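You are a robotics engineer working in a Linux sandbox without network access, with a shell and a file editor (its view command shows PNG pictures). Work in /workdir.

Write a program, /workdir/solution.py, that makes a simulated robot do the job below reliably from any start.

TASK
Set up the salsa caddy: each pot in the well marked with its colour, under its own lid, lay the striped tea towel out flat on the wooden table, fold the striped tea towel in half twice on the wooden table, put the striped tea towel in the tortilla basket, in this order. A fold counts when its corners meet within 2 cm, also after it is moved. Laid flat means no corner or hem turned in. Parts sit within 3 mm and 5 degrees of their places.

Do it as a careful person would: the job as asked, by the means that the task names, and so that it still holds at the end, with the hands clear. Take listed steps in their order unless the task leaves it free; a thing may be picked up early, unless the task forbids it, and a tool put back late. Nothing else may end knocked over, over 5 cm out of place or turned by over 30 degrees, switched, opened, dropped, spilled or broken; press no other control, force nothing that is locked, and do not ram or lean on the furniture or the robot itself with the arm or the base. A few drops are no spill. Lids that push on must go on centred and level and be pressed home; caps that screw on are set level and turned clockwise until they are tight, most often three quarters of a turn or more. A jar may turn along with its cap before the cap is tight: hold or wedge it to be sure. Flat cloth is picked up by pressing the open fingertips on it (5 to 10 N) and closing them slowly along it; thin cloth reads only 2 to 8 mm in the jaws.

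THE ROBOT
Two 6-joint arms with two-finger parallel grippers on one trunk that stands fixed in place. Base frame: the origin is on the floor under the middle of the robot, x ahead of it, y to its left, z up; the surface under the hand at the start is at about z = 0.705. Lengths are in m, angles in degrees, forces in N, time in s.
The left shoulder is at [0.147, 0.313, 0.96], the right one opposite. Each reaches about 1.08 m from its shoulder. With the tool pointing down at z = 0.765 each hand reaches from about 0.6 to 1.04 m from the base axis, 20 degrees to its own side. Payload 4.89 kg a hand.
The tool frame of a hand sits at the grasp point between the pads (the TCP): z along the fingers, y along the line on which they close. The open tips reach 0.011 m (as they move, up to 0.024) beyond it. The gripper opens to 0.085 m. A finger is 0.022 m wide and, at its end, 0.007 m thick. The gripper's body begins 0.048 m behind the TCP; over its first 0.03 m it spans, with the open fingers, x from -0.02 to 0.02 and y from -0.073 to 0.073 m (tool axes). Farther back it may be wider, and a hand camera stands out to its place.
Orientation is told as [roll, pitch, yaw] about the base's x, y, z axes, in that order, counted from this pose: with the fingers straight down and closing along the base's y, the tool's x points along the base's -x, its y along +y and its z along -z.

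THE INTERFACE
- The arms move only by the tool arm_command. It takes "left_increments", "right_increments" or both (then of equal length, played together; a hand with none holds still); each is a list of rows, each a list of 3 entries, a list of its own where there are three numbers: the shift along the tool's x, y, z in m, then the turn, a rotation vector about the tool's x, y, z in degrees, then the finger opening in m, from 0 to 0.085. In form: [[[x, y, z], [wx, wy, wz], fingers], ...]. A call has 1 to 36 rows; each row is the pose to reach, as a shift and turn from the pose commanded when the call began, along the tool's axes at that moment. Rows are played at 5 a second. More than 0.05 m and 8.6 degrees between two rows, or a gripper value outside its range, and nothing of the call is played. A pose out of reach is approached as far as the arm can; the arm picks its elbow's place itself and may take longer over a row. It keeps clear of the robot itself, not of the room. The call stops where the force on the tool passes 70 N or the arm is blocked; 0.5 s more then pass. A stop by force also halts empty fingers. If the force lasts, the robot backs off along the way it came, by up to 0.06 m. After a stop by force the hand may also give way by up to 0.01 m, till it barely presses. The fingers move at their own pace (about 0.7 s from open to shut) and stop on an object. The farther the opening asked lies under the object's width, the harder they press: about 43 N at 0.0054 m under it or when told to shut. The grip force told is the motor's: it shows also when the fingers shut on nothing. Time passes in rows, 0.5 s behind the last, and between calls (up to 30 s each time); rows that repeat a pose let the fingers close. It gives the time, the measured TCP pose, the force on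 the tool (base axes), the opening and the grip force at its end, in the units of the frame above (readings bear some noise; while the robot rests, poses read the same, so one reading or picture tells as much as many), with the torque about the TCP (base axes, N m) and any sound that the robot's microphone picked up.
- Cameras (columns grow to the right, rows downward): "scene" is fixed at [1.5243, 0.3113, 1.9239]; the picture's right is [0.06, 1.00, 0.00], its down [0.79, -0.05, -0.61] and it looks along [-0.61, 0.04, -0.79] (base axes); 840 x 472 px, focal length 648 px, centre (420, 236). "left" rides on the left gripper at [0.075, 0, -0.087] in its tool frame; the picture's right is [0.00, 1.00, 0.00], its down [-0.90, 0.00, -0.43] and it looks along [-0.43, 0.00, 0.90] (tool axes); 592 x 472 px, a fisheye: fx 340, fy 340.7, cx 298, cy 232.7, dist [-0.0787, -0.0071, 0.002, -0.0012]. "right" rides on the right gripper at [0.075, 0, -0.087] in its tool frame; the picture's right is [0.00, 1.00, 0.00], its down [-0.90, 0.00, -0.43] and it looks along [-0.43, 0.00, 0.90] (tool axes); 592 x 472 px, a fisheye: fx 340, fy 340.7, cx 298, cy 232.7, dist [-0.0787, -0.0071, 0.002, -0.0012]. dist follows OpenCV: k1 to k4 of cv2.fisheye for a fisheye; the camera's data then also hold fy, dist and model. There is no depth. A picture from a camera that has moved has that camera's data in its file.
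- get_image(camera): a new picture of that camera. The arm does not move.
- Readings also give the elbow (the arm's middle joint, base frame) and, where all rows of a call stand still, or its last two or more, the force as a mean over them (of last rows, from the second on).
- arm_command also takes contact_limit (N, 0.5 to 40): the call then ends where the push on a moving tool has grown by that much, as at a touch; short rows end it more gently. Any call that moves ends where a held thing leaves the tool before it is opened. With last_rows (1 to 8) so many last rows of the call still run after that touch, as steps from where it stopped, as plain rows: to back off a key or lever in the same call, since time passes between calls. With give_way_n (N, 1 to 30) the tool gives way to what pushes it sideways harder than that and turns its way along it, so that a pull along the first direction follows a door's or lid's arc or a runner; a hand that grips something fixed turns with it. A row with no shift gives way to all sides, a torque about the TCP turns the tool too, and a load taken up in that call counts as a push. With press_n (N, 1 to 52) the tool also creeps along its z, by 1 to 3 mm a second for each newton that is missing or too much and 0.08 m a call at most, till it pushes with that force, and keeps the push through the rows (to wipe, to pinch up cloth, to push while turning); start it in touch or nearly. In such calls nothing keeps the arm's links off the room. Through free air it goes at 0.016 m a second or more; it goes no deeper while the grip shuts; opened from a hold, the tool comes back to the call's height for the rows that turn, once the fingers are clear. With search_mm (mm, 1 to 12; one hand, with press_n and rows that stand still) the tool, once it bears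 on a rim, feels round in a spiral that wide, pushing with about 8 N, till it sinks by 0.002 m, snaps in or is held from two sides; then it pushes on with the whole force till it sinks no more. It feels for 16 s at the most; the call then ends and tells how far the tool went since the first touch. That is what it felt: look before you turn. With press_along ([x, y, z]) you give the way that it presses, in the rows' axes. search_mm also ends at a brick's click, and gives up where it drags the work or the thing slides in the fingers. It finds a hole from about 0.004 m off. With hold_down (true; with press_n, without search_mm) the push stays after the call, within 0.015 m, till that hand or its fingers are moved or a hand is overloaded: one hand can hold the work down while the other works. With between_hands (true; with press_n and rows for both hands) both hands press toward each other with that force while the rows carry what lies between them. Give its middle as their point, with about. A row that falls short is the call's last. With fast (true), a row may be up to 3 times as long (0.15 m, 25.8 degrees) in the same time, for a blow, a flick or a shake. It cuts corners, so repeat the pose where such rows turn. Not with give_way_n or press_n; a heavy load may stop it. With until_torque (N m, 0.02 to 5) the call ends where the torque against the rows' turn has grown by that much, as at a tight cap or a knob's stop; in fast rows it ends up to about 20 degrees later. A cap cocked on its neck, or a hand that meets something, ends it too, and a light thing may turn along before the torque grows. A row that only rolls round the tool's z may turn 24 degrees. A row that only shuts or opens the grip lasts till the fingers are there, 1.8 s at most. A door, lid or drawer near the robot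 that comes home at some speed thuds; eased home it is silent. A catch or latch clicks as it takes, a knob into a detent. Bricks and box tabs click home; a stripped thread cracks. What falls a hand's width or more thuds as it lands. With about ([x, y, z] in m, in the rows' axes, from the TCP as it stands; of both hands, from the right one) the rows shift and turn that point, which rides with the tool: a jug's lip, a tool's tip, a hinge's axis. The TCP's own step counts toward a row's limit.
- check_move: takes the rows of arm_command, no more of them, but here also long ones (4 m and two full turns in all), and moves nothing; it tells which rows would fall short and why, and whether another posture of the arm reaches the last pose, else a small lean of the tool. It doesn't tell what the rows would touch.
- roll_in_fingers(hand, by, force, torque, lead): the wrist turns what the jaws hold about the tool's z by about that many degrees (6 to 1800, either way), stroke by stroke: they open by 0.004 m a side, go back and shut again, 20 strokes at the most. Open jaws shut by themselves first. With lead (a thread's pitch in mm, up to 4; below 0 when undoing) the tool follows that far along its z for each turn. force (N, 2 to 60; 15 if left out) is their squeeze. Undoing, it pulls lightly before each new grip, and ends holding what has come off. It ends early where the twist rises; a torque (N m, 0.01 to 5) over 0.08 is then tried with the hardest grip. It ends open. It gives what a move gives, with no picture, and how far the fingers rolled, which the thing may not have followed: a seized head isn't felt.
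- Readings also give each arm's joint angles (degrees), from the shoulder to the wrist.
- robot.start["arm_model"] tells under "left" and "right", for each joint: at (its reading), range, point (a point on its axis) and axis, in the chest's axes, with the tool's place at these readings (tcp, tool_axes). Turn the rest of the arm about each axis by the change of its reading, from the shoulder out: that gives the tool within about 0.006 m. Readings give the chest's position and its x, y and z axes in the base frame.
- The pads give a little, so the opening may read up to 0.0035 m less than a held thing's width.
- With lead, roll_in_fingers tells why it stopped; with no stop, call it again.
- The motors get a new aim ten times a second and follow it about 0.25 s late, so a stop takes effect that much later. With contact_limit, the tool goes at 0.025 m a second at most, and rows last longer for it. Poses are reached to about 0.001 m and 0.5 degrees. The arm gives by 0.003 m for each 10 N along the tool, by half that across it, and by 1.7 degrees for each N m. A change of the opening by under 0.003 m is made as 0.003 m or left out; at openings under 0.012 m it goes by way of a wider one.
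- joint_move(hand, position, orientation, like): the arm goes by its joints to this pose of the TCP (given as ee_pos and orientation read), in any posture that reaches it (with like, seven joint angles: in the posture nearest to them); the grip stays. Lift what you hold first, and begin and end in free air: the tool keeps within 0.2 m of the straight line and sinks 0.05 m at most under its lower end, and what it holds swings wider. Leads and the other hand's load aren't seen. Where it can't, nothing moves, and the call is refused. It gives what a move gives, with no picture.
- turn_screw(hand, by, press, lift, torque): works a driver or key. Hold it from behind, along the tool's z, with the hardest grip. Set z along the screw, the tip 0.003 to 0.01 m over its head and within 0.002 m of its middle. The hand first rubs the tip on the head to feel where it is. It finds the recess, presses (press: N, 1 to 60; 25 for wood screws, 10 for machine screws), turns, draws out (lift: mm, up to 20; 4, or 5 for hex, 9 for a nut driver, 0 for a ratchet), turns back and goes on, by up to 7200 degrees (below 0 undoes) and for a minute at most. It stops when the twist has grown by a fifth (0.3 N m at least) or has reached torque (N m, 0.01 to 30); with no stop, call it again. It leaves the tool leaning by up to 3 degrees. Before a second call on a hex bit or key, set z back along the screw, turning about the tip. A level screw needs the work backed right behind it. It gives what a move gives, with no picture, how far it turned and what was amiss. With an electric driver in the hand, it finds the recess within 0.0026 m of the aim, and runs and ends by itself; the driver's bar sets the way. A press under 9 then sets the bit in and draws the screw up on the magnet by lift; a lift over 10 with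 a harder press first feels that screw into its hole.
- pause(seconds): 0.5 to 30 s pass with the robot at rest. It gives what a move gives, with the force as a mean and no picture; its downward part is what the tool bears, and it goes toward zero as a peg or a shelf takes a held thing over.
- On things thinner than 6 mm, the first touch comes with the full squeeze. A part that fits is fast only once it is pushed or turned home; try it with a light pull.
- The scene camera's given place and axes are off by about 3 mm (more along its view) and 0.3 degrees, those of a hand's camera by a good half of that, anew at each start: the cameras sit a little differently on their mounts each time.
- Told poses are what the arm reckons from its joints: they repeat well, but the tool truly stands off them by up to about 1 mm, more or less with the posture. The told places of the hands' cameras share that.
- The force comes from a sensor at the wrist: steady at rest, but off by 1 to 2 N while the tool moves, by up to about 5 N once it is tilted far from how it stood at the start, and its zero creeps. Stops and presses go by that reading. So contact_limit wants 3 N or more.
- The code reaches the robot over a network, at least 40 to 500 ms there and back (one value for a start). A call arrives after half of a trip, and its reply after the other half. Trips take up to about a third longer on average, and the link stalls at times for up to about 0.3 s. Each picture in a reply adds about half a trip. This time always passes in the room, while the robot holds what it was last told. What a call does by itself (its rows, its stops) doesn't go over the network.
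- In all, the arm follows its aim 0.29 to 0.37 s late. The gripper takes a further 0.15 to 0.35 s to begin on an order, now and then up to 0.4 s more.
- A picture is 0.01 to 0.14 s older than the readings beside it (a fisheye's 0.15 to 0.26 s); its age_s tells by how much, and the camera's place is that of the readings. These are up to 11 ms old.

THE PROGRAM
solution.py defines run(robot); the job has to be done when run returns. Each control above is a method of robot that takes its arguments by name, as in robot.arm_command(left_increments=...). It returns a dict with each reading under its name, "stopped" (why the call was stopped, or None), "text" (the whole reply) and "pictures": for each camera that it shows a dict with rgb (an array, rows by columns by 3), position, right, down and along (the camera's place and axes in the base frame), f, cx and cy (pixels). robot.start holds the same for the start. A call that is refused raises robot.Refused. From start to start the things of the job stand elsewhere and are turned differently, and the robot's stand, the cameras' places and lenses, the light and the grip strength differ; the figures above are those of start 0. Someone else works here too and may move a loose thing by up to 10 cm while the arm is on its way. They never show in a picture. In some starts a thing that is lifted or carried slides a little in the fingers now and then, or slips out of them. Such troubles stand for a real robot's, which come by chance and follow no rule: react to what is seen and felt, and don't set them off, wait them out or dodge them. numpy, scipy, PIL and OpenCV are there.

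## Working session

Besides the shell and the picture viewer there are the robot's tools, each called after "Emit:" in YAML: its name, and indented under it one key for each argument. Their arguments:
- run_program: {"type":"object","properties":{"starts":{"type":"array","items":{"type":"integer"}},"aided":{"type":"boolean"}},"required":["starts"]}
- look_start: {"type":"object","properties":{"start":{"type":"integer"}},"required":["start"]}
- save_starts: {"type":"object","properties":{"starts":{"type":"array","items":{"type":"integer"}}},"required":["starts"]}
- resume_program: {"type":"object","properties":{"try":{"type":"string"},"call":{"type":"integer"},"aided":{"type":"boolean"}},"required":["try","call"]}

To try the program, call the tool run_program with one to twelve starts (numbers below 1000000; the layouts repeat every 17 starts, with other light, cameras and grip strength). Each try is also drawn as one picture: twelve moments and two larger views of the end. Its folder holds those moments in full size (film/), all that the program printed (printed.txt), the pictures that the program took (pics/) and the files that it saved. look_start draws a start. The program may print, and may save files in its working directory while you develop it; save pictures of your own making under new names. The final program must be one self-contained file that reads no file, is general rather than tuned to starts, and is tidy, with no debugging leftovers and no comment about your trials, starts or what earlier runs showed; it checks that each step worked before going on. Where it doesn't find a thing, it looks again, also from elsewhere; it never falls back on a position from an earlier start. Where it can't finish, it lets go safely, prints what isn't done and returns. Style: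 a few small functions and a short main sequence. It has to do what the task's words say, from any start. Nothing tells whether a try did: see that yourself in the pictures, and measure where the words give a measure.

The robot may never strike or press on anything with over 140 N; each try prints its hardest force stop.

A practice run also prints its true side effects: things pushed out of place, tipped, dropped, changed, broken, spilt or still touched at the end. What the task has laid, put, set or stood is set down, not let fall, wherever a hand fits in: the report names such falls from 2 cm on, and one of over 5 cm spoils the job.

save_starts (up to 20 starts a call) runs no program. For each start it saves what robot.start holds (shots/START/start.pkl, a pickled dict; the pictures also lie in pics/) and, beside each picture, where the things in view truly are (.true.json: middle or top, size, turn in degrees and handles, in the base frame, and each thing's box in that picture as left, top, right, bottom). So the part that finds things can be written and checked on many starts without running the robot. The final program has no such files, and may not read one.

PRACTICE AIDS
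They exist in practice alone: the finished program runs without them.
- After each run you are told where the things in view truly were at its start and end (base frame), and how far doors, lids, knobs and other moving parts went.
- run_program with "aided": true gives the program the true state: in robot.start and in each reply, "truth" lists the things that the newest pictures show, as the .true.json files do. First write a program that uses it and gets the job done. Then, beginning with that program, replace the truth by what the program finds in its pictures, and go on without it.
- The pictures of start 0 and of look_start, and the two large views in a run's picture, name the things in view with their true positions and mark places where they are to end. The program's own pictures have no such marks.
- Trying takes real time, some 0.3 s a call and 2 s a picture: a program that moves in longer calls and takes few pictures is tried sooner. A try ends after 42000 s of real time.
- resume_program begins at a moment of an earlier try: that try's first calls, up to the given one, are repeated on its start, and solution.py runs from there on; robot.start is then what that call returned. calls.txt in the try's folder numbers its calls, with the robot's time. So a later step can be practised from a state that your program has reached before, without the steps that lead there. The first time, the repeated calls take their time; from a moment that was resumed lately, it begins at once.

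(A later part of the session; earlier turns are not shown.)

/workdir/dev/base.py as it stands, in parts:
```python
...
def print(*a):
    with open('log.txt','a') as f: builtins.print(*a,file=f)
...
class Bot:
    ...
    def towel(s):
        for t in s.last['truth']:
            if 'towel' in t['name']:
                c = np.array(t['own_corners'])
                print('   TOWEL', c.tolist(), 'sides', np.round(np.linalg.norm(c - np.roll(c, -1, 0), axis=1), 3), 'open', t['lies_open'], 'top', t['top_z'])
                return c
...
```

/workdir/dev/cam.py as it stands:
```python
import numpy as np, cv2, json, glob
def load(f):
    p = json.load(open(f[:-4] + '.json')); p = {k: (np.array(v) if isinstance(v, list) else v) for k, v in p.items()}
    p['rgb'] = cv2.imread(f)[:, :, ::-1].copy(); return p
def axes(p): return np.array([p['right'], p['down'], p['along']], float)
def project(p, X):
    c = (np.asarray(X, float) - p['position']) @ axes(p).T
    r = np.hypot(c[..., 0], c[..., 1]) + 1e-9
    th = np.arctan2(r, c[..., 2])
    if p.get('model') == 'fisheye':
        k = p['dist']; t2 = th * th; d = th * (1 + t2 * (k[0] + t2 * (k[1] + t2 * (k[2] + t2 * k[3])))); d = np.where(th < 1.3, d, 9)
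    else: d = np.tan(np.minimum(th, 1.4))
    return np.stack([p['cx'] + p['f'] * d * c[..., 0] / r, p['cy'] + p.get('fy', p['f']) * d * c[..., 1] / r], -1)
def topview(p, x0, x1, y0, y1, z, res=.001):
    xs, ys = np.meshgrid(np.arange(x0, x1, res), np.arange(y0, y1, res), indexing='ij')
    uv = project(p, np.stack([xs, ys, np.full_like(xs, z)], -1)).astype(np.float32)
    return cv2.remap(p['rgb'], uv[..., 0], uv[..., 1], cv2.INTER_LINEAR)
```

```bash
cd /workdir; mkdir -p src; cat > src/10_geom.py <<'E'
"""Set up the salsa caddy, then spread, fold and stow the striped tea towel."""
import cv2
import numpy as np
from scipy import ndimage
from scipy.optimize import least_squares
from scipy.spatial.transform import Rotation

SIDE = {'left': 1, 'right': -1}
UP = np.array([0.0, 0.0, 1.0])


class GiveUp(Exception):
    """A step cannot be finished."""


# ---------------------------------------------------------------- geometry

def unit(v):
    return np.asarray(v, float) / (np.linalg.norm(v) + 1e-12)


def heading(v):
    return float(np.degrees(np.arctan2(v[1], v[0])))


def ray(angle):
    return np.array([np.cos(np.radians(angle)), np.sin(np.radians(angle))])


def wrap(angle, period=360.0, middle=0.0):
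    return (angle - middle + period / 2) % period - period / 2 + middle


def at(xy, z):
    return np.array([xy[0], xy[1], z], float)


def turn(rotation_vector):
    return Rotation.from_rotvec(rotation_vector, degrees=True).as_matrix()


def tool(yaw=0.0, roll=0.0, pitch=0.0):
    """Tool axes for an orientation as the robot tells it."""
    return Rotation.from_euler('xyz', [roll, pitch, yaw], degrees=True).as_matrix() @ np.diag([-1.0, 1.0, -1.0])


def project(picture, points):
    """Pixels (column, row) of points of the base frame."""
    axes = np.array([picture['right'], picture['down'], picture['along']], float)
    local = (np.asarray(points, float) - picture['position']) @ axes.T
    across = np.hypot(local[..., 0], local[..., 1]) + 1e-9
    angle = np.minimum(np.arctan2(across, local[..., 2]), 1.35)
    if picture.get('model') == 'fisheye':
        radius = angle * np.polyval([*picture['dist'][::-1], 1.0], angle ** 2)
    else:
        radius = np.tan(angle)
    return np.stack([picture['cx'] + picture['f'] * radius * local[..., 0] / across,
                     picture['cy'] + picture.get('fy', picture['f']) * radius * local[..., 1] / across], -1)


def unhidden(picture, pixels):
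    """Which pixels show the room rather than the camera's rim or the open fingers."""
    u, v = pixels[..., 0], pixels[..., 1]
    rows, columns = picture['rgb'].shape[:2]
    inside = (u > 1) & (v > 1) & (u < columns - 2) & (v < rows - 2)
    if picture.get('model') != 'fisheye':
        return inside
    u, v = np.abs(u - picture['cx']), v - picture['cy']
    return inside & (np.hypot(u, v) < 292) & ((v < 34) | ((u < 88) & (v < 170)) | (v < 34 + 0.9 * (u - 160)) & (v < 95))


def sample(picture, points):
    """Colours that a picture shows at a sheet of points, and where it shows any."""
    pixels = project(picture, points).astype(np.float32)
    colours = cv2.remap(picture['rgb'], pixels[..., 0], pixels[..., 1], cv2.INTER_LINEAR)
    return colours.astype(np.float32) + 1, unhidden(picture, pixels)


class Grid:
    """A level raster: rows run along x, columns along y."""

    def __init__(self, x, y, cell):
        self.cell, self.origin = cell, np.array([x[0], y[0]])
        self.xy = np.stack(np.meshgrid(np.arange(*x, cell), np.arange(*y, cell), indexing='ij'), -1)

    def points(self, z):
        return np.dstack([self.xy, np.full(self.xy.shape[:2], z)])

    def read(self, image, xy):
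        index = (np.asarray(xy) - self.origin) / self.cell
        return ndimage.map_coordinates(image.astype(np.float32), np.moveaxis(np.atleast_2d(index), -1, 0), order=1)

    def morph(self, mask, operation, diameter):
        size = int(round(diameter / self.cell)) | 1
        kernel = cv2.getStructuringElement(cv2.MORPH_ELLIPSE, (size, size))
        padded = np.pad(mask.astype(np.uint8), size)
        return cv2.morphologyEx(padded, operation, kernel)[size:-size, size:-size] > 0


def biggest(mask, weight=None):
    """The connected part of a mask that has the most weight."""
    labels, count = ndimage.label(mask)
    if not count:
        return mask
    return labels == 1 + np.argmax(ndimage.sum(mask if weight is None else weight, labels, range(1, count + 1)))
E
cat > src/50_cloth.py <<'E'


# ---------------------------------------------------------------- seeing the towel

LONG, WIDE = 0.45, 0.30
PITCH, STRIPE, FIRST_STRIPE = 0.0485, 0.0125, 0.012   # stripe spacing, width, distance from the white hem


class Cloth:
    """The towel as several pictures agree on it; glare on the wood differs between them and drops out."""

    def __init__(self, pictures, grid, z, allowed):
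        self.grid = grid
        views = [sample(picture, grid.points(z)) for picture in pictures]
        known = allowed & np.any([seen for _, seen in views], 0)
        blue = [np.where(seen, rgb[..., 2] / rgb[..., 0], np.inf) for rgb, seen in views]
        rough = known & (np.min(blue, 0) > 0.75) & (np.min(blue, 0) < 1.2)
        near_stripe = grid.morph(self.stripes_between(rough, np.min(blue, 0) < 0.55), cv2.MORPH_DILATE, 0.03)
        self.mask = np.zeros_like(known)
        if (rough & near_stripe).sum() < 50:
            return
        levels = [np.median(b[rough & near_stripe & (b < 9)]) if (rough & near_stripe & (b < 9)).any() else 1 for b in blue]
        self.pale = np.where(known, np.min([b / level for b, level in zip(blue, levels)], 0), 0.5)
        white = grid.morph((self.pale > 0.82) & (self.pale < 1.25), cv2.MORPH_OPEN, 0.005)
        self.stripes = self.stripes_between(white, self.pale < 0.58)
        body = biggest(grid.morph(white | self.stripes, cv2.MORPH_CLOSE, 0.022), self.stripes)
        body = ndimage.binary_fill_holes(body)
        self.stripes &= body
        votes = np.zeros(body.shape)
        for rgb, seen in views:
            if (seen & self.stripes).sum() > 20:
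                red, green = rgb[..., 0], rgb[..., 1] / rgb[..., 0]
                orange = green < np.median(green[seen & self.stripes]) + 0.06
                votes += seen & orange & (red > 0.8 * np.median(red[seen & self.stripes]))
        rim = grid.morph(body, cv2.MORPH_DILATE, 0.018) & known & (votes > 0)
        self.mask = biggest(grid.morph(grid.morph(body | rim, cv2.MORPH_CLOSE, 0.008), cv2.MORPH_OPEN, 0.006))

    def stripes_between(self, white, orange):
        return self.grid.morph(white, cv2.MORPH_CLOSE, 0.026) & orange
E
cat > t1.py <<'E'
import sys; sys.path.insert(0,'dev')
from cam import load
exec(open('src/10_geom.py').read()+open('src/50_cloth.py').read())
R='runs/004_start%d/pics/'
import glob,time
sets=[]
for s,ty,tx in ((11,-.087,.736),(0,.014,.736),(16,-.136,.736),(14,-.036,.786),(1,-.136,.836),(8,-.087,.686)):
    f=sorted(glob.glob(R%s+'*_left.png'))[-1]; n=int(f.split('/')[-1][:3]); sets.append(([f,R%s+'%03d_right.png'%(n+1)],tx,ty))
ims=[]
for fs,tx,ty in sets:
    P=[load(f) for f in fs]; g=Grid((tx-.37,tx+.05),(ty-.06,ty+.58),.002)
    t=time.time(); c=Cloth(P,g,.707,(g.xy[...,0]>tx-.35)&(g.xy[...,1]<ty+.535)); print(time.time()-t)
    im=cv2.resize(sample(P[0],g.points(.707))[0][...,::-1].clip(0,255).astype(np.uint8),None,fx=2,fy=2)
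    cs,_=cv2.findContours(cv2.resize(c.mask.astype(np.uint8),None,fx=2,fy=2,interpolation=0),cv2.RETR_LIST,cv2.CHAIN_APPROX_NONE); cv2.drawContours(im,cs,-1,(255,0,0),1)
    ims.append(im[:420,:640])
cv2.imwrite('viz/a.png',np.vstack([np.hstack(ims[:3]),np.hstack(ims[3:])]))
E
python3 t1.py
```

```text
0.04051995277404785Traceback (most recent call last):
  File "/workdir/t1.py", line 11, in <module>
    P=[load(f) for f in fs]; g=Grid((tx-.37,tx+.05),(ty-.06,ty+.58),.002)
       ~~~~^^^
  File "/workdir/dev/cam.py", line 3, in load
    p = json.load(open(f[:-4] + '.json')); p = {k: (np.array(v) if isinstance(v, list) else v) for k, v in p.items()}
                  ~~~~^^^^^^^^^^^^^^^^^^
FileNotFoundError: [Errno 2] No such file or directory: 'runs/004_start0/pics/042_right.json'
```

View /workdir/viz/a.png

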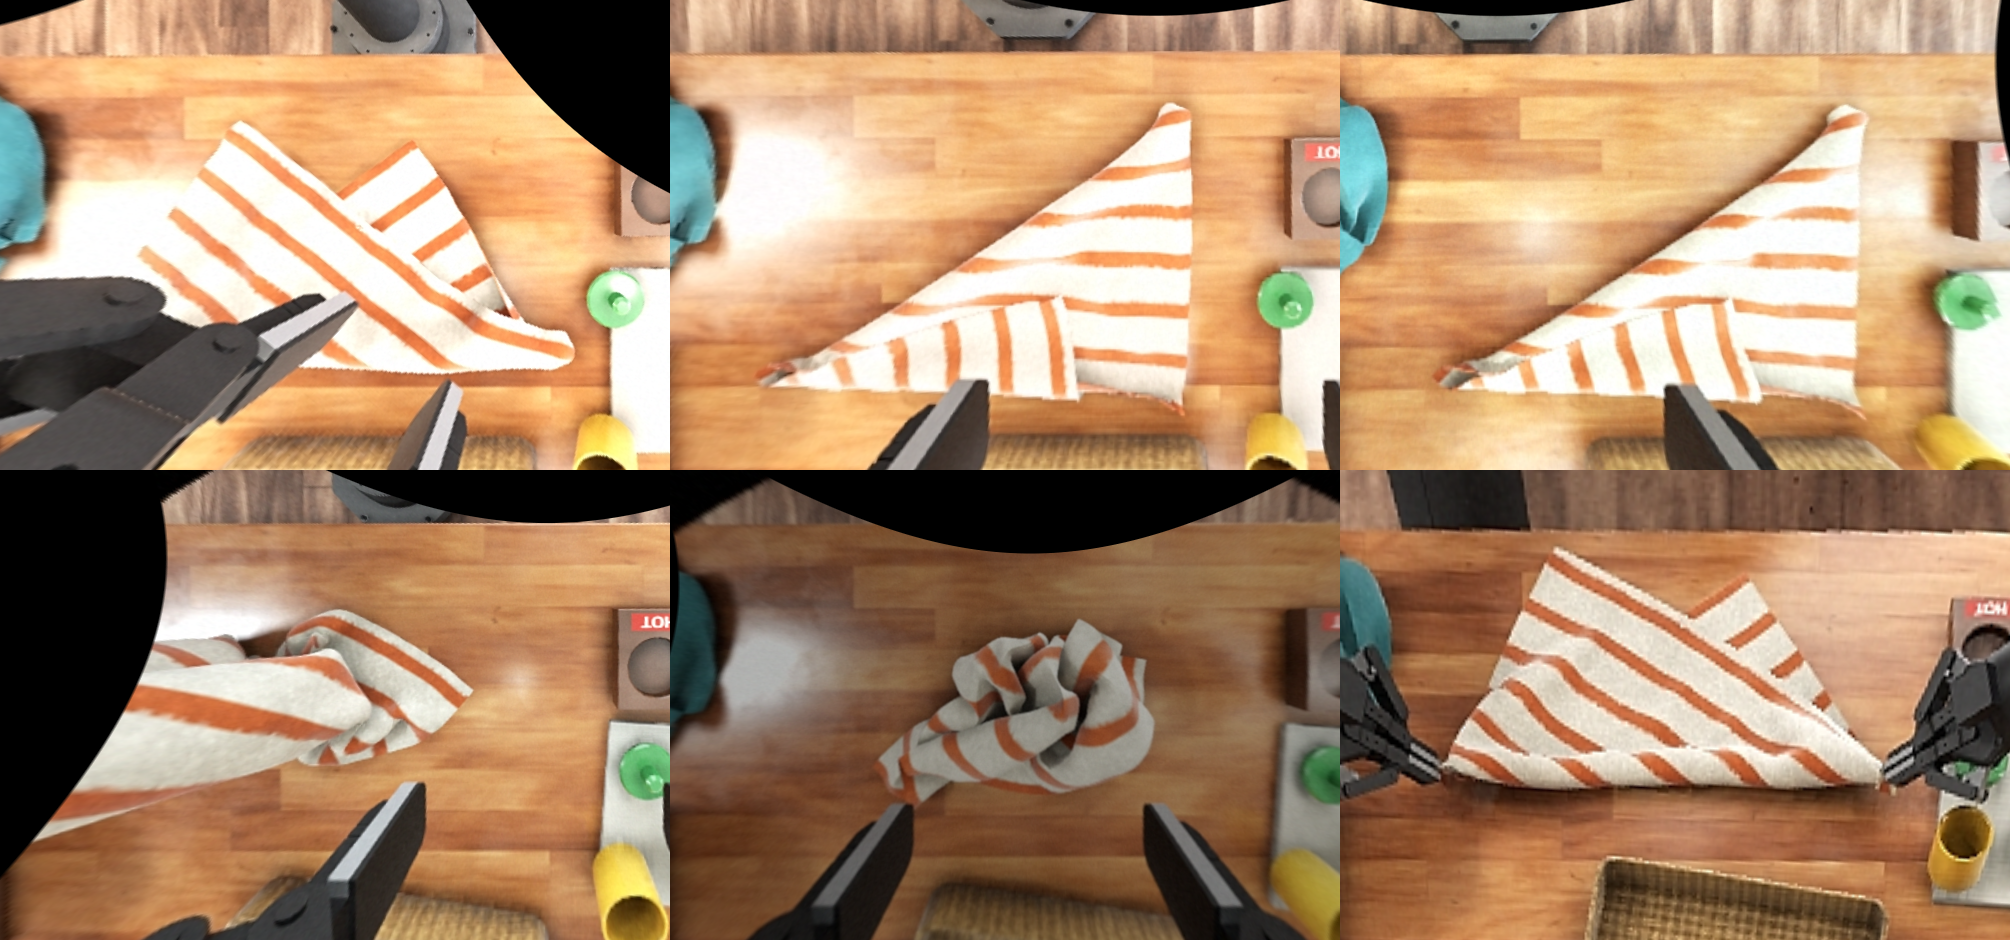

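```bash
cd /workdir; python3 - <<'E'
s=open('t1.py').read()
s=s.replace("sets.append(([f,R%s+'%03d_right.png'%(n+1)],tx,ty))","sets.append(([f,min(x for x in glob.glob(R%s+'*_right.png') if int(x.split('/')[-1][:3])>n)],tx,ty))")
open('t1.py','w').write(s)
E
python3 t1.py
```

```text
0.028487682342529297
0.0201873779296875
0.01797175407409668
0.018976449966430664
0.019271135330200195
0.018164396286010742
```

View /workdir/viz/a.png

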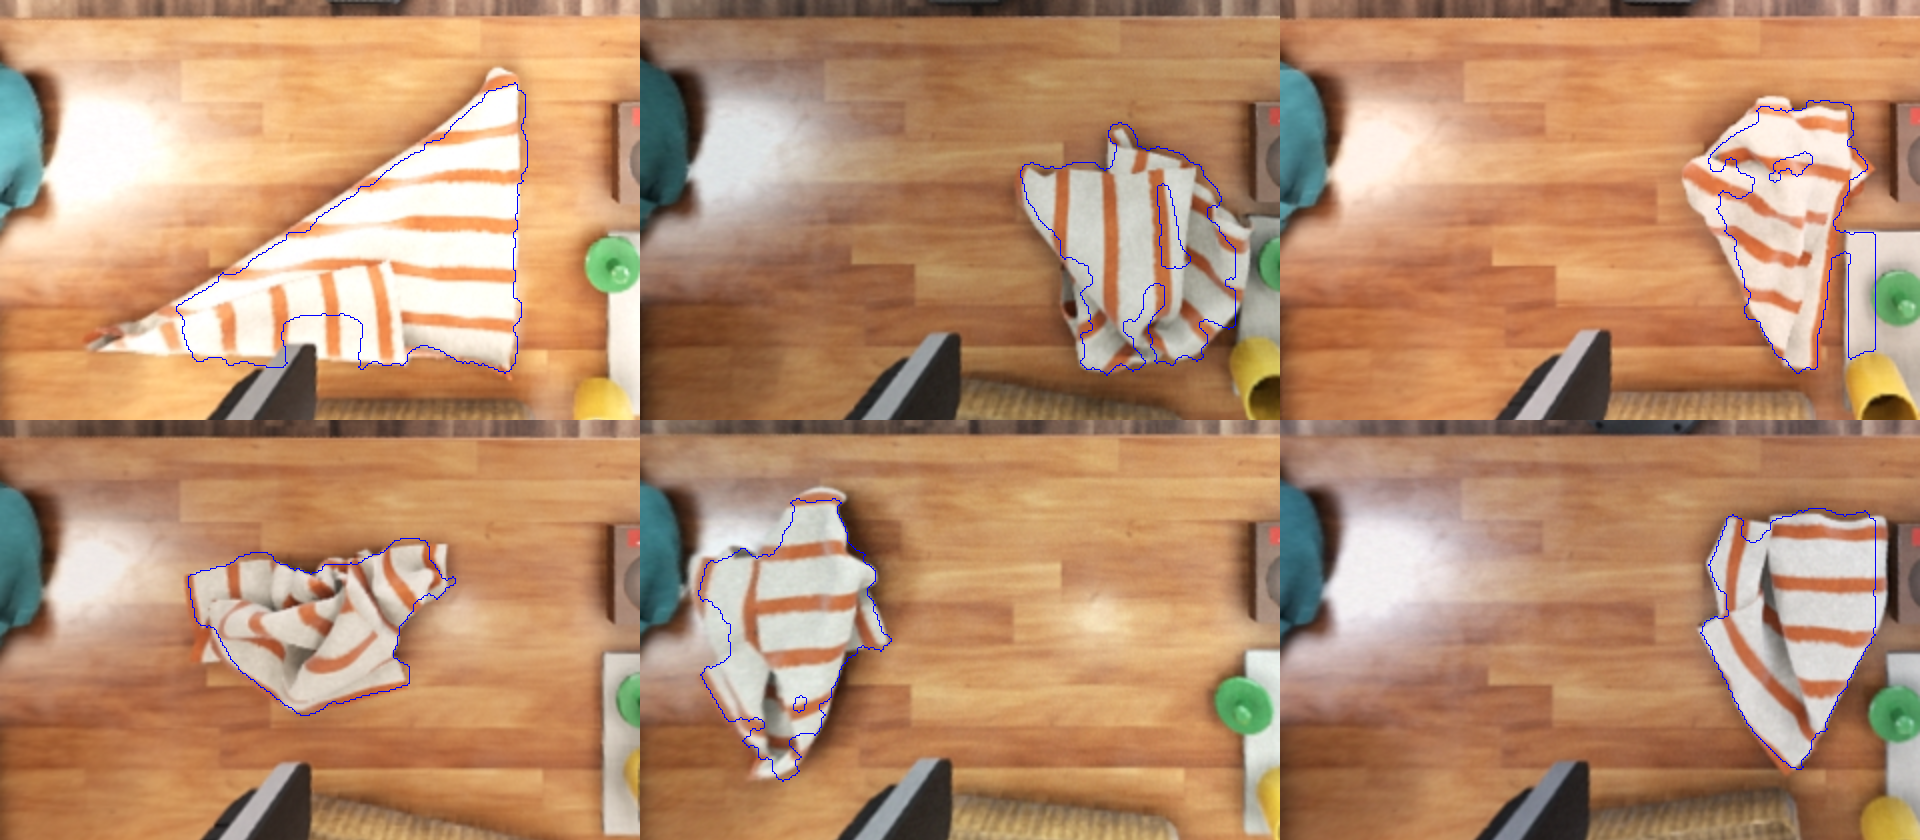

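```bash
cd /workdir && ls && cat dev/base.py && cat src/10_geom.py && cat src/50_cloth.py
```

```text
dev
m.py
montage.py
pics
runs
shots
solution.py
src
start0
t1.py
tr.py
viz
import numpy as np, cv2, time, pickle, builtins
def print(*a):
    with open('log.txt','a') as f: builtins.print(*a,file=f)
from scipy.spatial.transform import Rotation as Rot

DOWN = np.diag([-1.0, 1.0, -1.0])
def ori(roll=0, pitch=0, yaw=0):
    return Rot.from_euler('xyz', [roll, pitch, yaw], degrees=True).as_matrix() @ DOWN

class Bot:
    def __init__(s, robot):
        s.r = robot; s.last = dict(robot.start); s.n = 0
        s.cmd = {h: s.pose(h) for h in ('left', 'right')}
        s.grip = {h: float(np.clip(s.last[h + '_opening'], 0, .085)) for h in s.cmd}
    def pose(s, h):
        return np.array(s.last[h + '_ee_pos']), ori(*s.last[h + '_orientation'])
    def rows(s, h, way, step, turn):
        p0, R0 = s.cmd[h]; p, R, g = p0, R0, s.grip[h]; out = []
        for (q, Q, f) in way:
            q = p if q is None else np.array(q, float); Q = R if Q is None else Q; f = g if f is None else f
            w = Rot.from_matrix(R.T @ Q).as_rotvec()
            n = max(1, int(np.ceil(max(np.linalg.norm(q - p) / step, np.degrees(np.linalg.norm(w)) / turn))))
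            for i in range(1, n + 1):
                out.append((p + (q - p) * i / n, R @ Rot.from_rotvec(w * i / n).as_matrix(), g + (f - g) * i / n))
            p, R, g = q, Q, f
        return out
    def play(s, step=.04, turn=8, **kw):
        paths = {h: s.rows(h, kw.pop(h), step, turn) for h in ('left', 'right') if h in kw}
        n = max(map(len, paths.values()))
        for h in paths: paths[h] += [paths[h][-1]] * (n - len(paths[h]))
        for k in range(0, n, 36):
            a = {}
            for h, P in paths.items():
                p0, R0 = s.cmd[h]
                a[h + '_increments'] = [[(R0.T @ (p - p0)).tolist(), Rot.from_matrix(R0.T @ R).as_rotvec(degrees=True).tolist(), float(np.clip(g,0,.085))] for p, R, g in P[k:k + 36]]
            t = time.time()
            r = s.r.arm_command(**a, **kw); s.last.update(r)
            for h, P in paths.items():
                p, R, g = P[k:k + 36][-1]; s.grip[h] = g
                at, A = s.pose(h); F = np.array(r[h + '_ft_force']); push = max(0, -F @ A[:, 2])
                aim = at + A[:, 2] * .0003 * push * (push > 2.5)
                s.cmd[h] = (aim, A) if (r['stopped'] or 'press_n' in kw or np.linalg.norm(aim - p) > .0025) else (p, R)
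                print(f"t={r['t']:.1f} real={time.time()-t:.1f} {h} aim={np.round(p,4)} at={r[h+'_ee_pos']} o={r[h+'_orientation']} F={r[h+'_ft_force']} open={r[h+'_opening']} g={r[h+'_grasp_force']} stop={str(r["stopped"])[:60]}")
            if r['stopped']: break
        return r
    def pic(s, c):
        r = s.r.get_image(camera=c); s.last.update(r)
        return r['pictures'][c]
    def towel(s):
        for t in s.last['truth']:
            if 'towel' in t['name']:
                c = np.array(t['own_corners'])
                print('   TOWEL', c.tolist(), 'sides', np.round(np.linalg.norm(c - np.roll(c, -1, 0), axis=1), 3), 'open', t['lies_open'], 'top', t['top_z'])
                return c
    def thing(s, n):
        return [t for t in s.r.start['truth'] if t['name'] == n][0]
    def pinch(s, spots, w=.04, n=5, force=7, wait=2):
        s.play(**{h: [([*xy, .79], R, w), ([*xy, .735], R, w)] for h, (xy, R) in spots.items()})
        s.play(**{h: [(None, None, w)] * wait + [(None, None, x) for x in np.linspace(w, 0, n + 1)[1:]] for h in spots}, press_n=force)
    def up(s, hs, dz, g=None):
        return s.play(**{h: [(s.cmd[h][0] + [0, 0, dz], None, g)] for h in hs}, step=.025)
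    def holds(s, h):
        return s.last[h + '_opening'] > .0006
def tilt(roll, yaw):
    return Rot.from_euler('x', roll, degrees=True).as_matrix() @ ori(0, 0, yaw)
def unit(v):
    return v / np.linalg.norm(v)
def ang(v):
    return np.degrees(np.arctan2(v[1], v[0]))
"""Set up the salsa caddy, then spread, fold and stow the striped tea towel."""
import cv2
import numpy as np
from scipy import ndimage
from scipy.optimize import least_squares
from scipy.spatial.transform import Rotation

SIDE = {'left': 1, 'right': -1}
UP = np.array([0.0, 0.0, 1.0])


class GiveUp(Exception):
    """A step cannot be finished."""


# ---------------------------------------------------------------- geometry

def unit(v):
    return np.asarray(v, float) / (np.linalg.norm(v) + 1e-12)


def heading(v):
    return float(np.degrees(np.arctan2(v[1], v[0])))


def ray(angle):
    return np.array([np.cos(np.radians(angle)), np.sin(np.radians(angle))])


def wrap(angle, period=360.0, middle=0.0):
    return (angle - middle + period / 2) % period - period / 2 + middle


def at(xy, z):
    return np.array([xy[0], xy[1], z], float)


def turn(rotation_vector):
    return Rotation.from_rotvec(rotation_vector, degrees=True).as_matrix()


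def tool(yaw=0.0, roll=0.0, pitch=0.0):
    """Tool axes for an orientation as the robot tells it."""
    return Rotation.from_euler('xyz', [roll, pitch, yaw], degrees=True).as_matrix() @ np.diag([-1.0, 1.0, -1.0])


def project(picture, points):
    """Pixels (column, row) of points of the base frame."""
    axes = np.array([picture['right'], picture['down'], picture['along']], float)
    local = (np.asarray(points, float) - picture['position']) @ axes.T
    across = np.hypot(local[..., 0], local[..., 1]) + 1e-9
    angle = np.minimum(np.arctan2(across, local[..., 2]), 1.35)
    if picture.get('model') == 'fisheye':
        radius = angle * np.polyval([*picture['dist'][::-1], 1.0], angle ** 2)
    else:
        radius = np.tan(angle)
    return np.stack([picture['cx'] + picture['f'] * radius * local[..., 0] / across,
                     picture['cy'] + picture.get('fy', picture['f']) * radius * local[..., 1] / across], -1)


def unhidden(picture, pixels):
    """Which pixels show the room rather than the camera's rim or the open fingers."""
    u, v = pixels[..., 0], pixels[..., 1]
    rows, columns = picture['rgb'].shape[:2]
    inside = (u > 1) & (v > 1) & (u < columns - 2) & (v < rows - 2)
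    if picture.get('model') != 'fisheye':
        return inside
    u, v = np.abs(u - picture['cx']), v - picture['cy']
    return inside & (np.hypot(u, v) < 292) & ((v < 34) | ((u < 88) & (v < 170)) | (v < 34 + 0.9 * (u - 160)) & (v < 95))


def sample(picture, points):
    """Colours that a picture shows at a sheet of points, and where it shows any."""
    pixels = project(picture, points).astype(np.float32)
    colours = cv2.remap(picture['rgb'], pixels[..., 0], pixels[..., 1], cv2.INTER_LINEAR)
    return colours.astype(np.float32) + 1, unhidden(picture, pixels)


class Grid:
    """A level raster: rows run along x, columns along y."""

    def __init__(self, x, y, cell):
        self.cell, self.origin = cell, np.array([x[0], y[0]])
        self.xy = np.stack(np.meshgrid(np.arange(*x, cell), np.arange(*y, cell), indexing='ij'), -1)

    def points(self, z):
        return np.dstack([self.xy, np.full(self.xy.shape[:2], z)])

    def read(self, image, xy):
        index = (np.asarray(xy) - self.origin) / self.cell
        return ndimage.map_coordinates(image.astype(np.float32), np.moveaxis(np.atleast_2d(index), -1, 0), order=1)

    def morph(self, mask, operation, diameter):
        size = int(round(diameter / self.cell)) | 1
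        kernel = cv2.getStructuringElement(cv2.MORPH_ELLIPSE, (size, size))
        padded = np.pad(mask.astype(np.uint8), size)
        return cv2.morphologyEx(padded, operation, kernel)[size:-size, size:-size] > 0


def biggest(mask, weight=None):
    """The connected part of a mask that has the most weight."""
    labels, count = ndimage.label(mask)
    if not count:
        return mask
    return labels == 1 + np.argmax(ndimage.sum(mask if weight is None else weight, labels, range(1, count + 1)))


# ---------------------------------------------------------------- seeing the towel

LONG, WIDE = 0.45, 0.30
PITCH, STRIPE, FIRST_STRIPE = 0.0485, 0.0125, 0.012   # stripe spacing, width, distance from the white hem


class Cloth:
    """The towel as several pictures agree on it; glare on the wood differs between them and drops out."""

    def __init__(self, pictures, grid, z, allowed):
        self.grid = grid
        views = [sample(picture, grid.points(z)) for picture in pictures]
        known = allowed & np.any([seen for _, seen in views], 0)
        blue = [np.where(seen, rgb[..., 2] / rgb[..., 0], np.inf) for rgb, seen in views]
        rough = known & (np.min(blue, 0) > 0.75) & (np.min(blue, 0) < 1.2)
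        near_stripe = grid.morph(self.stripes_between(rough, np.min(blue, 0) < 0.55), cv2.MORPH_DILATE, 0.03)
        self.mask = np.zeros_like(known)
        if (rough & near_stripe).sum() < 50:
            return
        levels = [np.median(b[rough & near_stripe & (b < 9)]) if (rough & near_stripe & (b < 9)).any() else 1 for b in blue]
        self.pale = np.where(known, np.min([b / level for b, level in zip(blue, levels)], 0), 0.5)
        white = grid.morph((self.pale > 0.82) & (self.pale < 1.25), cv2.MORPH_OPEN, 0.005)
        self.stripes = self.stripes_between(white, self.pale < 0.58)
        body = biggest(grid.morph(white | self.stripes, cv2.MORPH_CLOSE, 0.022), self.stripes)
        body = ndimage.binary_fill_holes(body)
        self.stripes &= body
        votes = np.zeros(body.shape)
        for rgb, seen in views:
            if (seen & self.stripes).sum() > 20:
                red, green = rgb[..., 0], rgb[..., 1] / rgb[..., 0]
                orange = green < np.median(green[seen & self.stripes]) + 0.06
                votes += seen & orange & (red > 0.8 * np.median(red[seen & self.stripes]))
        rim = grid.morph(body, cv2.MORPH_DILATE, 0.018) & known & (votes > 0)
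        self.mask = biggest(grid.morph(grid.morph(body | rim, cv2.MORPH_CLOSE, 0.008), cv2.MORPH_OPEN, 0.006))

    def stripes_between(self, white, orange):
        return self.grid.morph(white, cv2.MORPH_CLOSE, 0.026) & orange
```

```bash
cd /workdir && cat dev/flat.py && cat dev/e4.py && cat dev/kin.py && cat dev/cam.py && cat tr.py && cat t1.py; ls runs runs/004_start11 runs/004_start11/pics | head -80
```

```text
def grab(b, h, k, toward):
    for i in range(3):
        c = b.towel(); d = unit(toward[:2] - c[k, :2])
        b.pinch({h: (c[k, :2] + (.028 + .004 * i) * d, ori(0, 0, np.clip(ang(d), -125, 125)))})
        b.up([h], .04); c = b.towel()
        if c[k, 2] > .72: return
        b.up([h], .02, .04)
def flatten(b):
    tx, ty, _ = b.thing('wooden table')['top']; ex = tx - .35; my = ty + .26; mx = ex + .15
    c = b.towel()
    grab(b, 'right', 3, c.mean(0))
    b.play(right=[([mx - .03, my - .02, 1.26], tilt(35, 90), 0)] + [(None, None, 0)] * 3, left=[([mx, my + .30, .92], ori(0, 0, -60), .04)])
    b.play(right=[([mx, my + .03, 1.23], None, 0), ([mx, my - .14, 1.02], tilt(15, 90), 0)], step=.03)
    grab(b, 'left', 1, b.cmd['right'][0])
    b.play(left=[([mx - .05, my + .235, 1.03], ori(0, 0, -90), 0)] + [(None, None, 0)] * 2, right=[([mx - .05, my - .235, 1.03], ori(0, 0, 90), 0)], step=.03)
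    b.towel()
    b.play(**{h: [([ex, my + s * .235, .97], None, 0), ([ex + .28, my + s * .235, .745], None, 0)] for h, s in (('left', 1), ('right', -1))}, step=.03)
    b.play(left=[(None, None, .04)] * 3 + [([ex + .2, my + .15, .93], ori(0, 0, -40), .04)])
    b.pic('left'); c = b.towel()
    grab(b, 'left', 2, c[2] + [.1, -.03, 0])
    b.play(**{h: [([mx - .05, my + s * .2, 1.06], ori(0, 0, -90 * s), 0)] + [(None, None, 0)] * 2 for h, s in (('left', 1), ('right', -1))}, step=.03)
    b.pic('scene'); b.towel()
    b.play(**{h: [([ex - .02, my + s * .2, 1.0], None, 0), ([ex + .315, my + s * .2, .74], None, 0)] for h, s in (('left', 1), ('right', -1))}, step=.03)
    b.towel()
    b.play(**{h: [(None, None, .04)] * 3 + [([ex + .315, my + s * .2, .8], None, .04), ([ex + .14, my + s * .16, 1.0], ori(0, 0, 0), .085)] for h, s in (('left', 1), ('right', -1))})
    b.pic('left'); b.pic('right'); b.towel()
    return ex, my
def run(robot):
    b = Bot(robot); print(time.strftime('%X'))
    b.play(right=[(None, None, .04)] * 3 + [([.64, -.06, .82], None, .04)], left=[([.5, .8, .95], ori(), .04)])
    c = b.towel(); h = 'right'
    spot = c[0, :2] + [.085, .03]
    def still(gs): return [(None, None, g) for g in gs]
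    w = .04
    V = [('one7', [0] * 4, dict(press_n=7)), ('plain', [0] * 4, {}), ('slow7', [.034, .028, .022, .016, 0, 0, 0], dict(press_n=7)),
         ('plainslow', [.034, .028, .022, .016, 0, 0, 0], {}), ('one4', [0] * 4, dict(press_n=4)), ('one12', [0] * 4, dict(press_n=12))]
    for name, gs, kw in V:
        print('TEST', name)
        b.play(**{h: [([*spot, .77], ori(0, 0, 60), w), ([*spot, .735], None, w)]})
        b.play(**{h: still([w] * 3)}, press_n=kw.get('press_n', 5))
        r = b.play(**{h: still(gs)}, **kw); print(r['text'].split('\n')[-1][:200])
        b.pic(h); print('   then', b.last.get(h + '_opening'), b.last.get(h + '_grasp_force'))
        b.up([h], .03); b.towel()
        b.play(**{h: [(b.cmd[h][0] - [0, 0, .025], None, 0)] + still([w] * 3) + [(b.cmd[h][0], None, w)]}, step=.025)
    print(time.strftime('%X'))
import numpy as np, pickle
from scipy.spatial.transform import Rotation as Rot
from scipy.optimize import least_squares
DOWN = np.diag([-1.0, 1.0, -1.0])
def ori(roll=0, pitch=0, yaw=0):
    return Rot.from_euler('xyz', [roll, pitch, yaw], degrees=True).as_matrix() @ DOWN
S = pickle.load(open('/workdir/shots/0/start.pkl', 'rb'))
M = S['arm_model']; CH = np.array(S['chest position'])
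IDX = [0, 1, 3, 4, 5, 6]
def fk(h, q):
    m = M[h]; R = np.eye(3); t = np.zeros(3); pts = []
    for i, a in zip(IDX, q):
        p = np.array(m['point'][i]); ax = np.array(m['axis'][i])
        pts.append(R @ p + t + CH)
        r = Rot.from_rotvec(ax * np.radians(a - m['at'][i])).as_matrix()
        t = t + R @ (p - r @ p); R = R @ r
    return R @ np.array(m['tcp']) + t + CH, R @ np.array(m['tool_axes']).T, np.array(pts)
def ik(h, p, R, q0=None):
    m = M[h]; q0 = np.array([m['at'][i] for i in IDX]) if q0 is None else q0
    lo = np.array([m['range'][i][0] for i in IDX]); hi = np.array([m['range'][i][1] for i in IDX])
    def f(q):
        a, A, _ = fk(h, q)
        return np.r_[a - p, .3 * Rot.from_matrix(A.T @ R).as_rotvec()]
    r = least_squares(f, np.clip(q0, lo + .01, hi - .01), bounds=(lo, hi))
    return r.x, np.linalg.norm(r.fun)
if __name__ == '__main__':
    np.set_printoptions(precision=3, suppress=True)
    print(fk('right', [37.4, 59.7, 61.2, 120.9, 89.7, 37.3]))
    for h, p, o in [('right', [.567, .221, 1.132], (0, 0, 0)), ('right', [.55, .1, 1.25], (45, 0, 0)), ('right', [.55, .1, 1.25], (0, 0, 0)),('right', [.55, .1, 1.25], (60, 0, 0)),
                    ('left', [.55, .3, 1.25], (0, 0, 0)), ('left', [.96, .19, .74], (0, 0, 0)), ('left', [.96, .19, .74], (0, -20, 0)), ('left', [.25, .4, .8], (0, 0, 0)),('left', [.3, .35, 1.0], (0, 0, 0)), ('right', [.25, -.05, .8], (0, 0, 0)), ('left', [.467, .45, .76], (0, 0, 0))]:
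        q, e = ik(h, np.array(p), ori(*o)); print(h, p, o, q, round(e, 4))
import numpy as np, cv2, json, glob
def load(f):
    p = json.load(open(f[:-4] + '.json')); p = {k: (np.array(v) if isinstance(v, list) else v) for k, v in p.items()}
    p['rgb'] = cv2.imread(f)[:, :, ::-1].copy(); return p
def axes(p): return np.array([p['right'], p['down'], p['along']], float)
def project(p, X):
    c = (np.asarray(X, float) - p['position']) @ axes(p).T
    r = np.hypot(c[..., 0], c[..., 1]) + 1e-9
    th = np.arctan2(r, c[..., 2])
    if p.get('model') == 'fisheye':
        k = p['dist']; t2 = th * th; d = th * (1 + t2 * (k[0] + t2 * (k[1] + t2 * (k[2] + t2 * k[3])))); d = np.where(th < 1.3, d, 9)
    else: d = np.tan(np.minimum(th, 1.4))
    return np.stack([p['cx'] + p['f'] * d * c[..., 0] / r, p['cy'] + p.get('fy', p['f']) * d * c[..., 1] / r], -1)
def topview(p, x0, x1, y0, y1, z, res=.001):
    xs, ys = np.meshgrid(np.arange(x0, x1, res), np.arange(y0, y1, res), indexing='ij')
    uv = project(p, np.stack([xs, ys, np.full_like(xs, z)], -1)).astype(np.float32)
    return cv2.remap(p['rgb'], uv[..., 0], uv[..., 1], cv2.INTER_LINEAR)
import json,pickle,sys
for i in range(17):
    T={}
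    s=pickle.load(open(f'shots/{i}/start.pkl','rb'))
    print('---',i,'L',s['left_ee_pos'],s['left_orientation'],'R',s['right_ee_pos'],s['right_orientation'],'chest',s['chest position'], 'cam',s['pictures']['scene']['position'],s['pictures']['scene']['f'])
    for t in json.load(open(f'shots/{i}/pics/000_scene.true.json'))['things']:
        n=t['name']
        if n.startswith('salsa'): print('  ',n,t['centre'],t['yaw'],t['tilt'],t['foot_top_z'])
        elif 'towel' in n: print('  towel',t['centre'],t['own_corners'],t['top_z'],t['lies_open'])
        elif 'basket' in n or 'table' in n: print('  ',n,t['top'],t['size'],t['yaw'])
        elif 'shorts' in n: print('  shorts',t['centre'],max(c[1] for c in t['corners']))
        elif n=='coffee mill' or n=='coffee pad': print('  ',n,t['centre'])
import sys; sys.path.insert(0,'dev')
from cam import load
exec(open('src/10_geom.py').read()+open('src/50_cloth.py').read())
R='runs/004_start%d/pics/'
import glob,time
sets=[]
for s,ty,tx in ((11,-.087,.736),(0,.014,.736),(16,-.136,.736),(14,-.036,.786),(1,-.136,.836),(8,-.087,.686)):
    f=sorted(glob.glob(R%s+'*_left.png'))[-1]; n=int(f.split('/')[-1][:3]); sets.append(([f,min(x for x in glob.glob(R%s+'*_right.png') if int(x.split('/')[-1][:3])>n)],tx,ty))
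ims=[]
for fs,tx,ty in sets:
    P=[load(f) for f in fs]; g=Grid((tx-.37,tx+.05),(ty-.06,ty+.58),.002)
    t=time.time(); c=Cloth(P,g,.707,(g.xy[...,0]>tx-.35)&(g.xy[...,1]<ty+.535)); print(time.time()-t)
    im=cv2.resize(sample(P[0],g.points(.707))[0][...,::-1].clip(0,255).astype(np.uint8),None,fx=2,fy=2)
    cs,_=cv2.findContours(cv2.resize(c.mask.astype(np.uint8),None,fx=2,fy=2,interpolation=0),cv2.RETR_LIST,cv2.CHAIN_APPROX_NONE); cv2.drawContours(im,cs,-1,(255,0,0),1)
    ims.append(im[:420,:640])
cv2.imwrite('viz/a.png',np.vstack([np.hstack(ims[:3]),np.hstack(ims[3:])]))
runs:
002_start0
003_start0
003_start11
003_start7
004_start0
004_start1
004_start11
004_start14
004_start16
004_start8
005_start11

runs/004_start11:
calls.txt
film
film.png
log.txt
pics
printed.txt
solution.py

runs/004_start11/pics:
000_left.json
000_left.png
000_right.json
000_right.png
000_scene.json
000_scene.png
027_left.json
027_left.png
034_scene.json
034_scene.png
038_left.json
038_left.png
039_right.json
039_right.png
044_right.json
044_right.png
051_right.json
051_right.png
057_right.json
057_right.png
063_right.json
063_right.png
069_right.json
069_right.png
075_right.json
075_right.png
```

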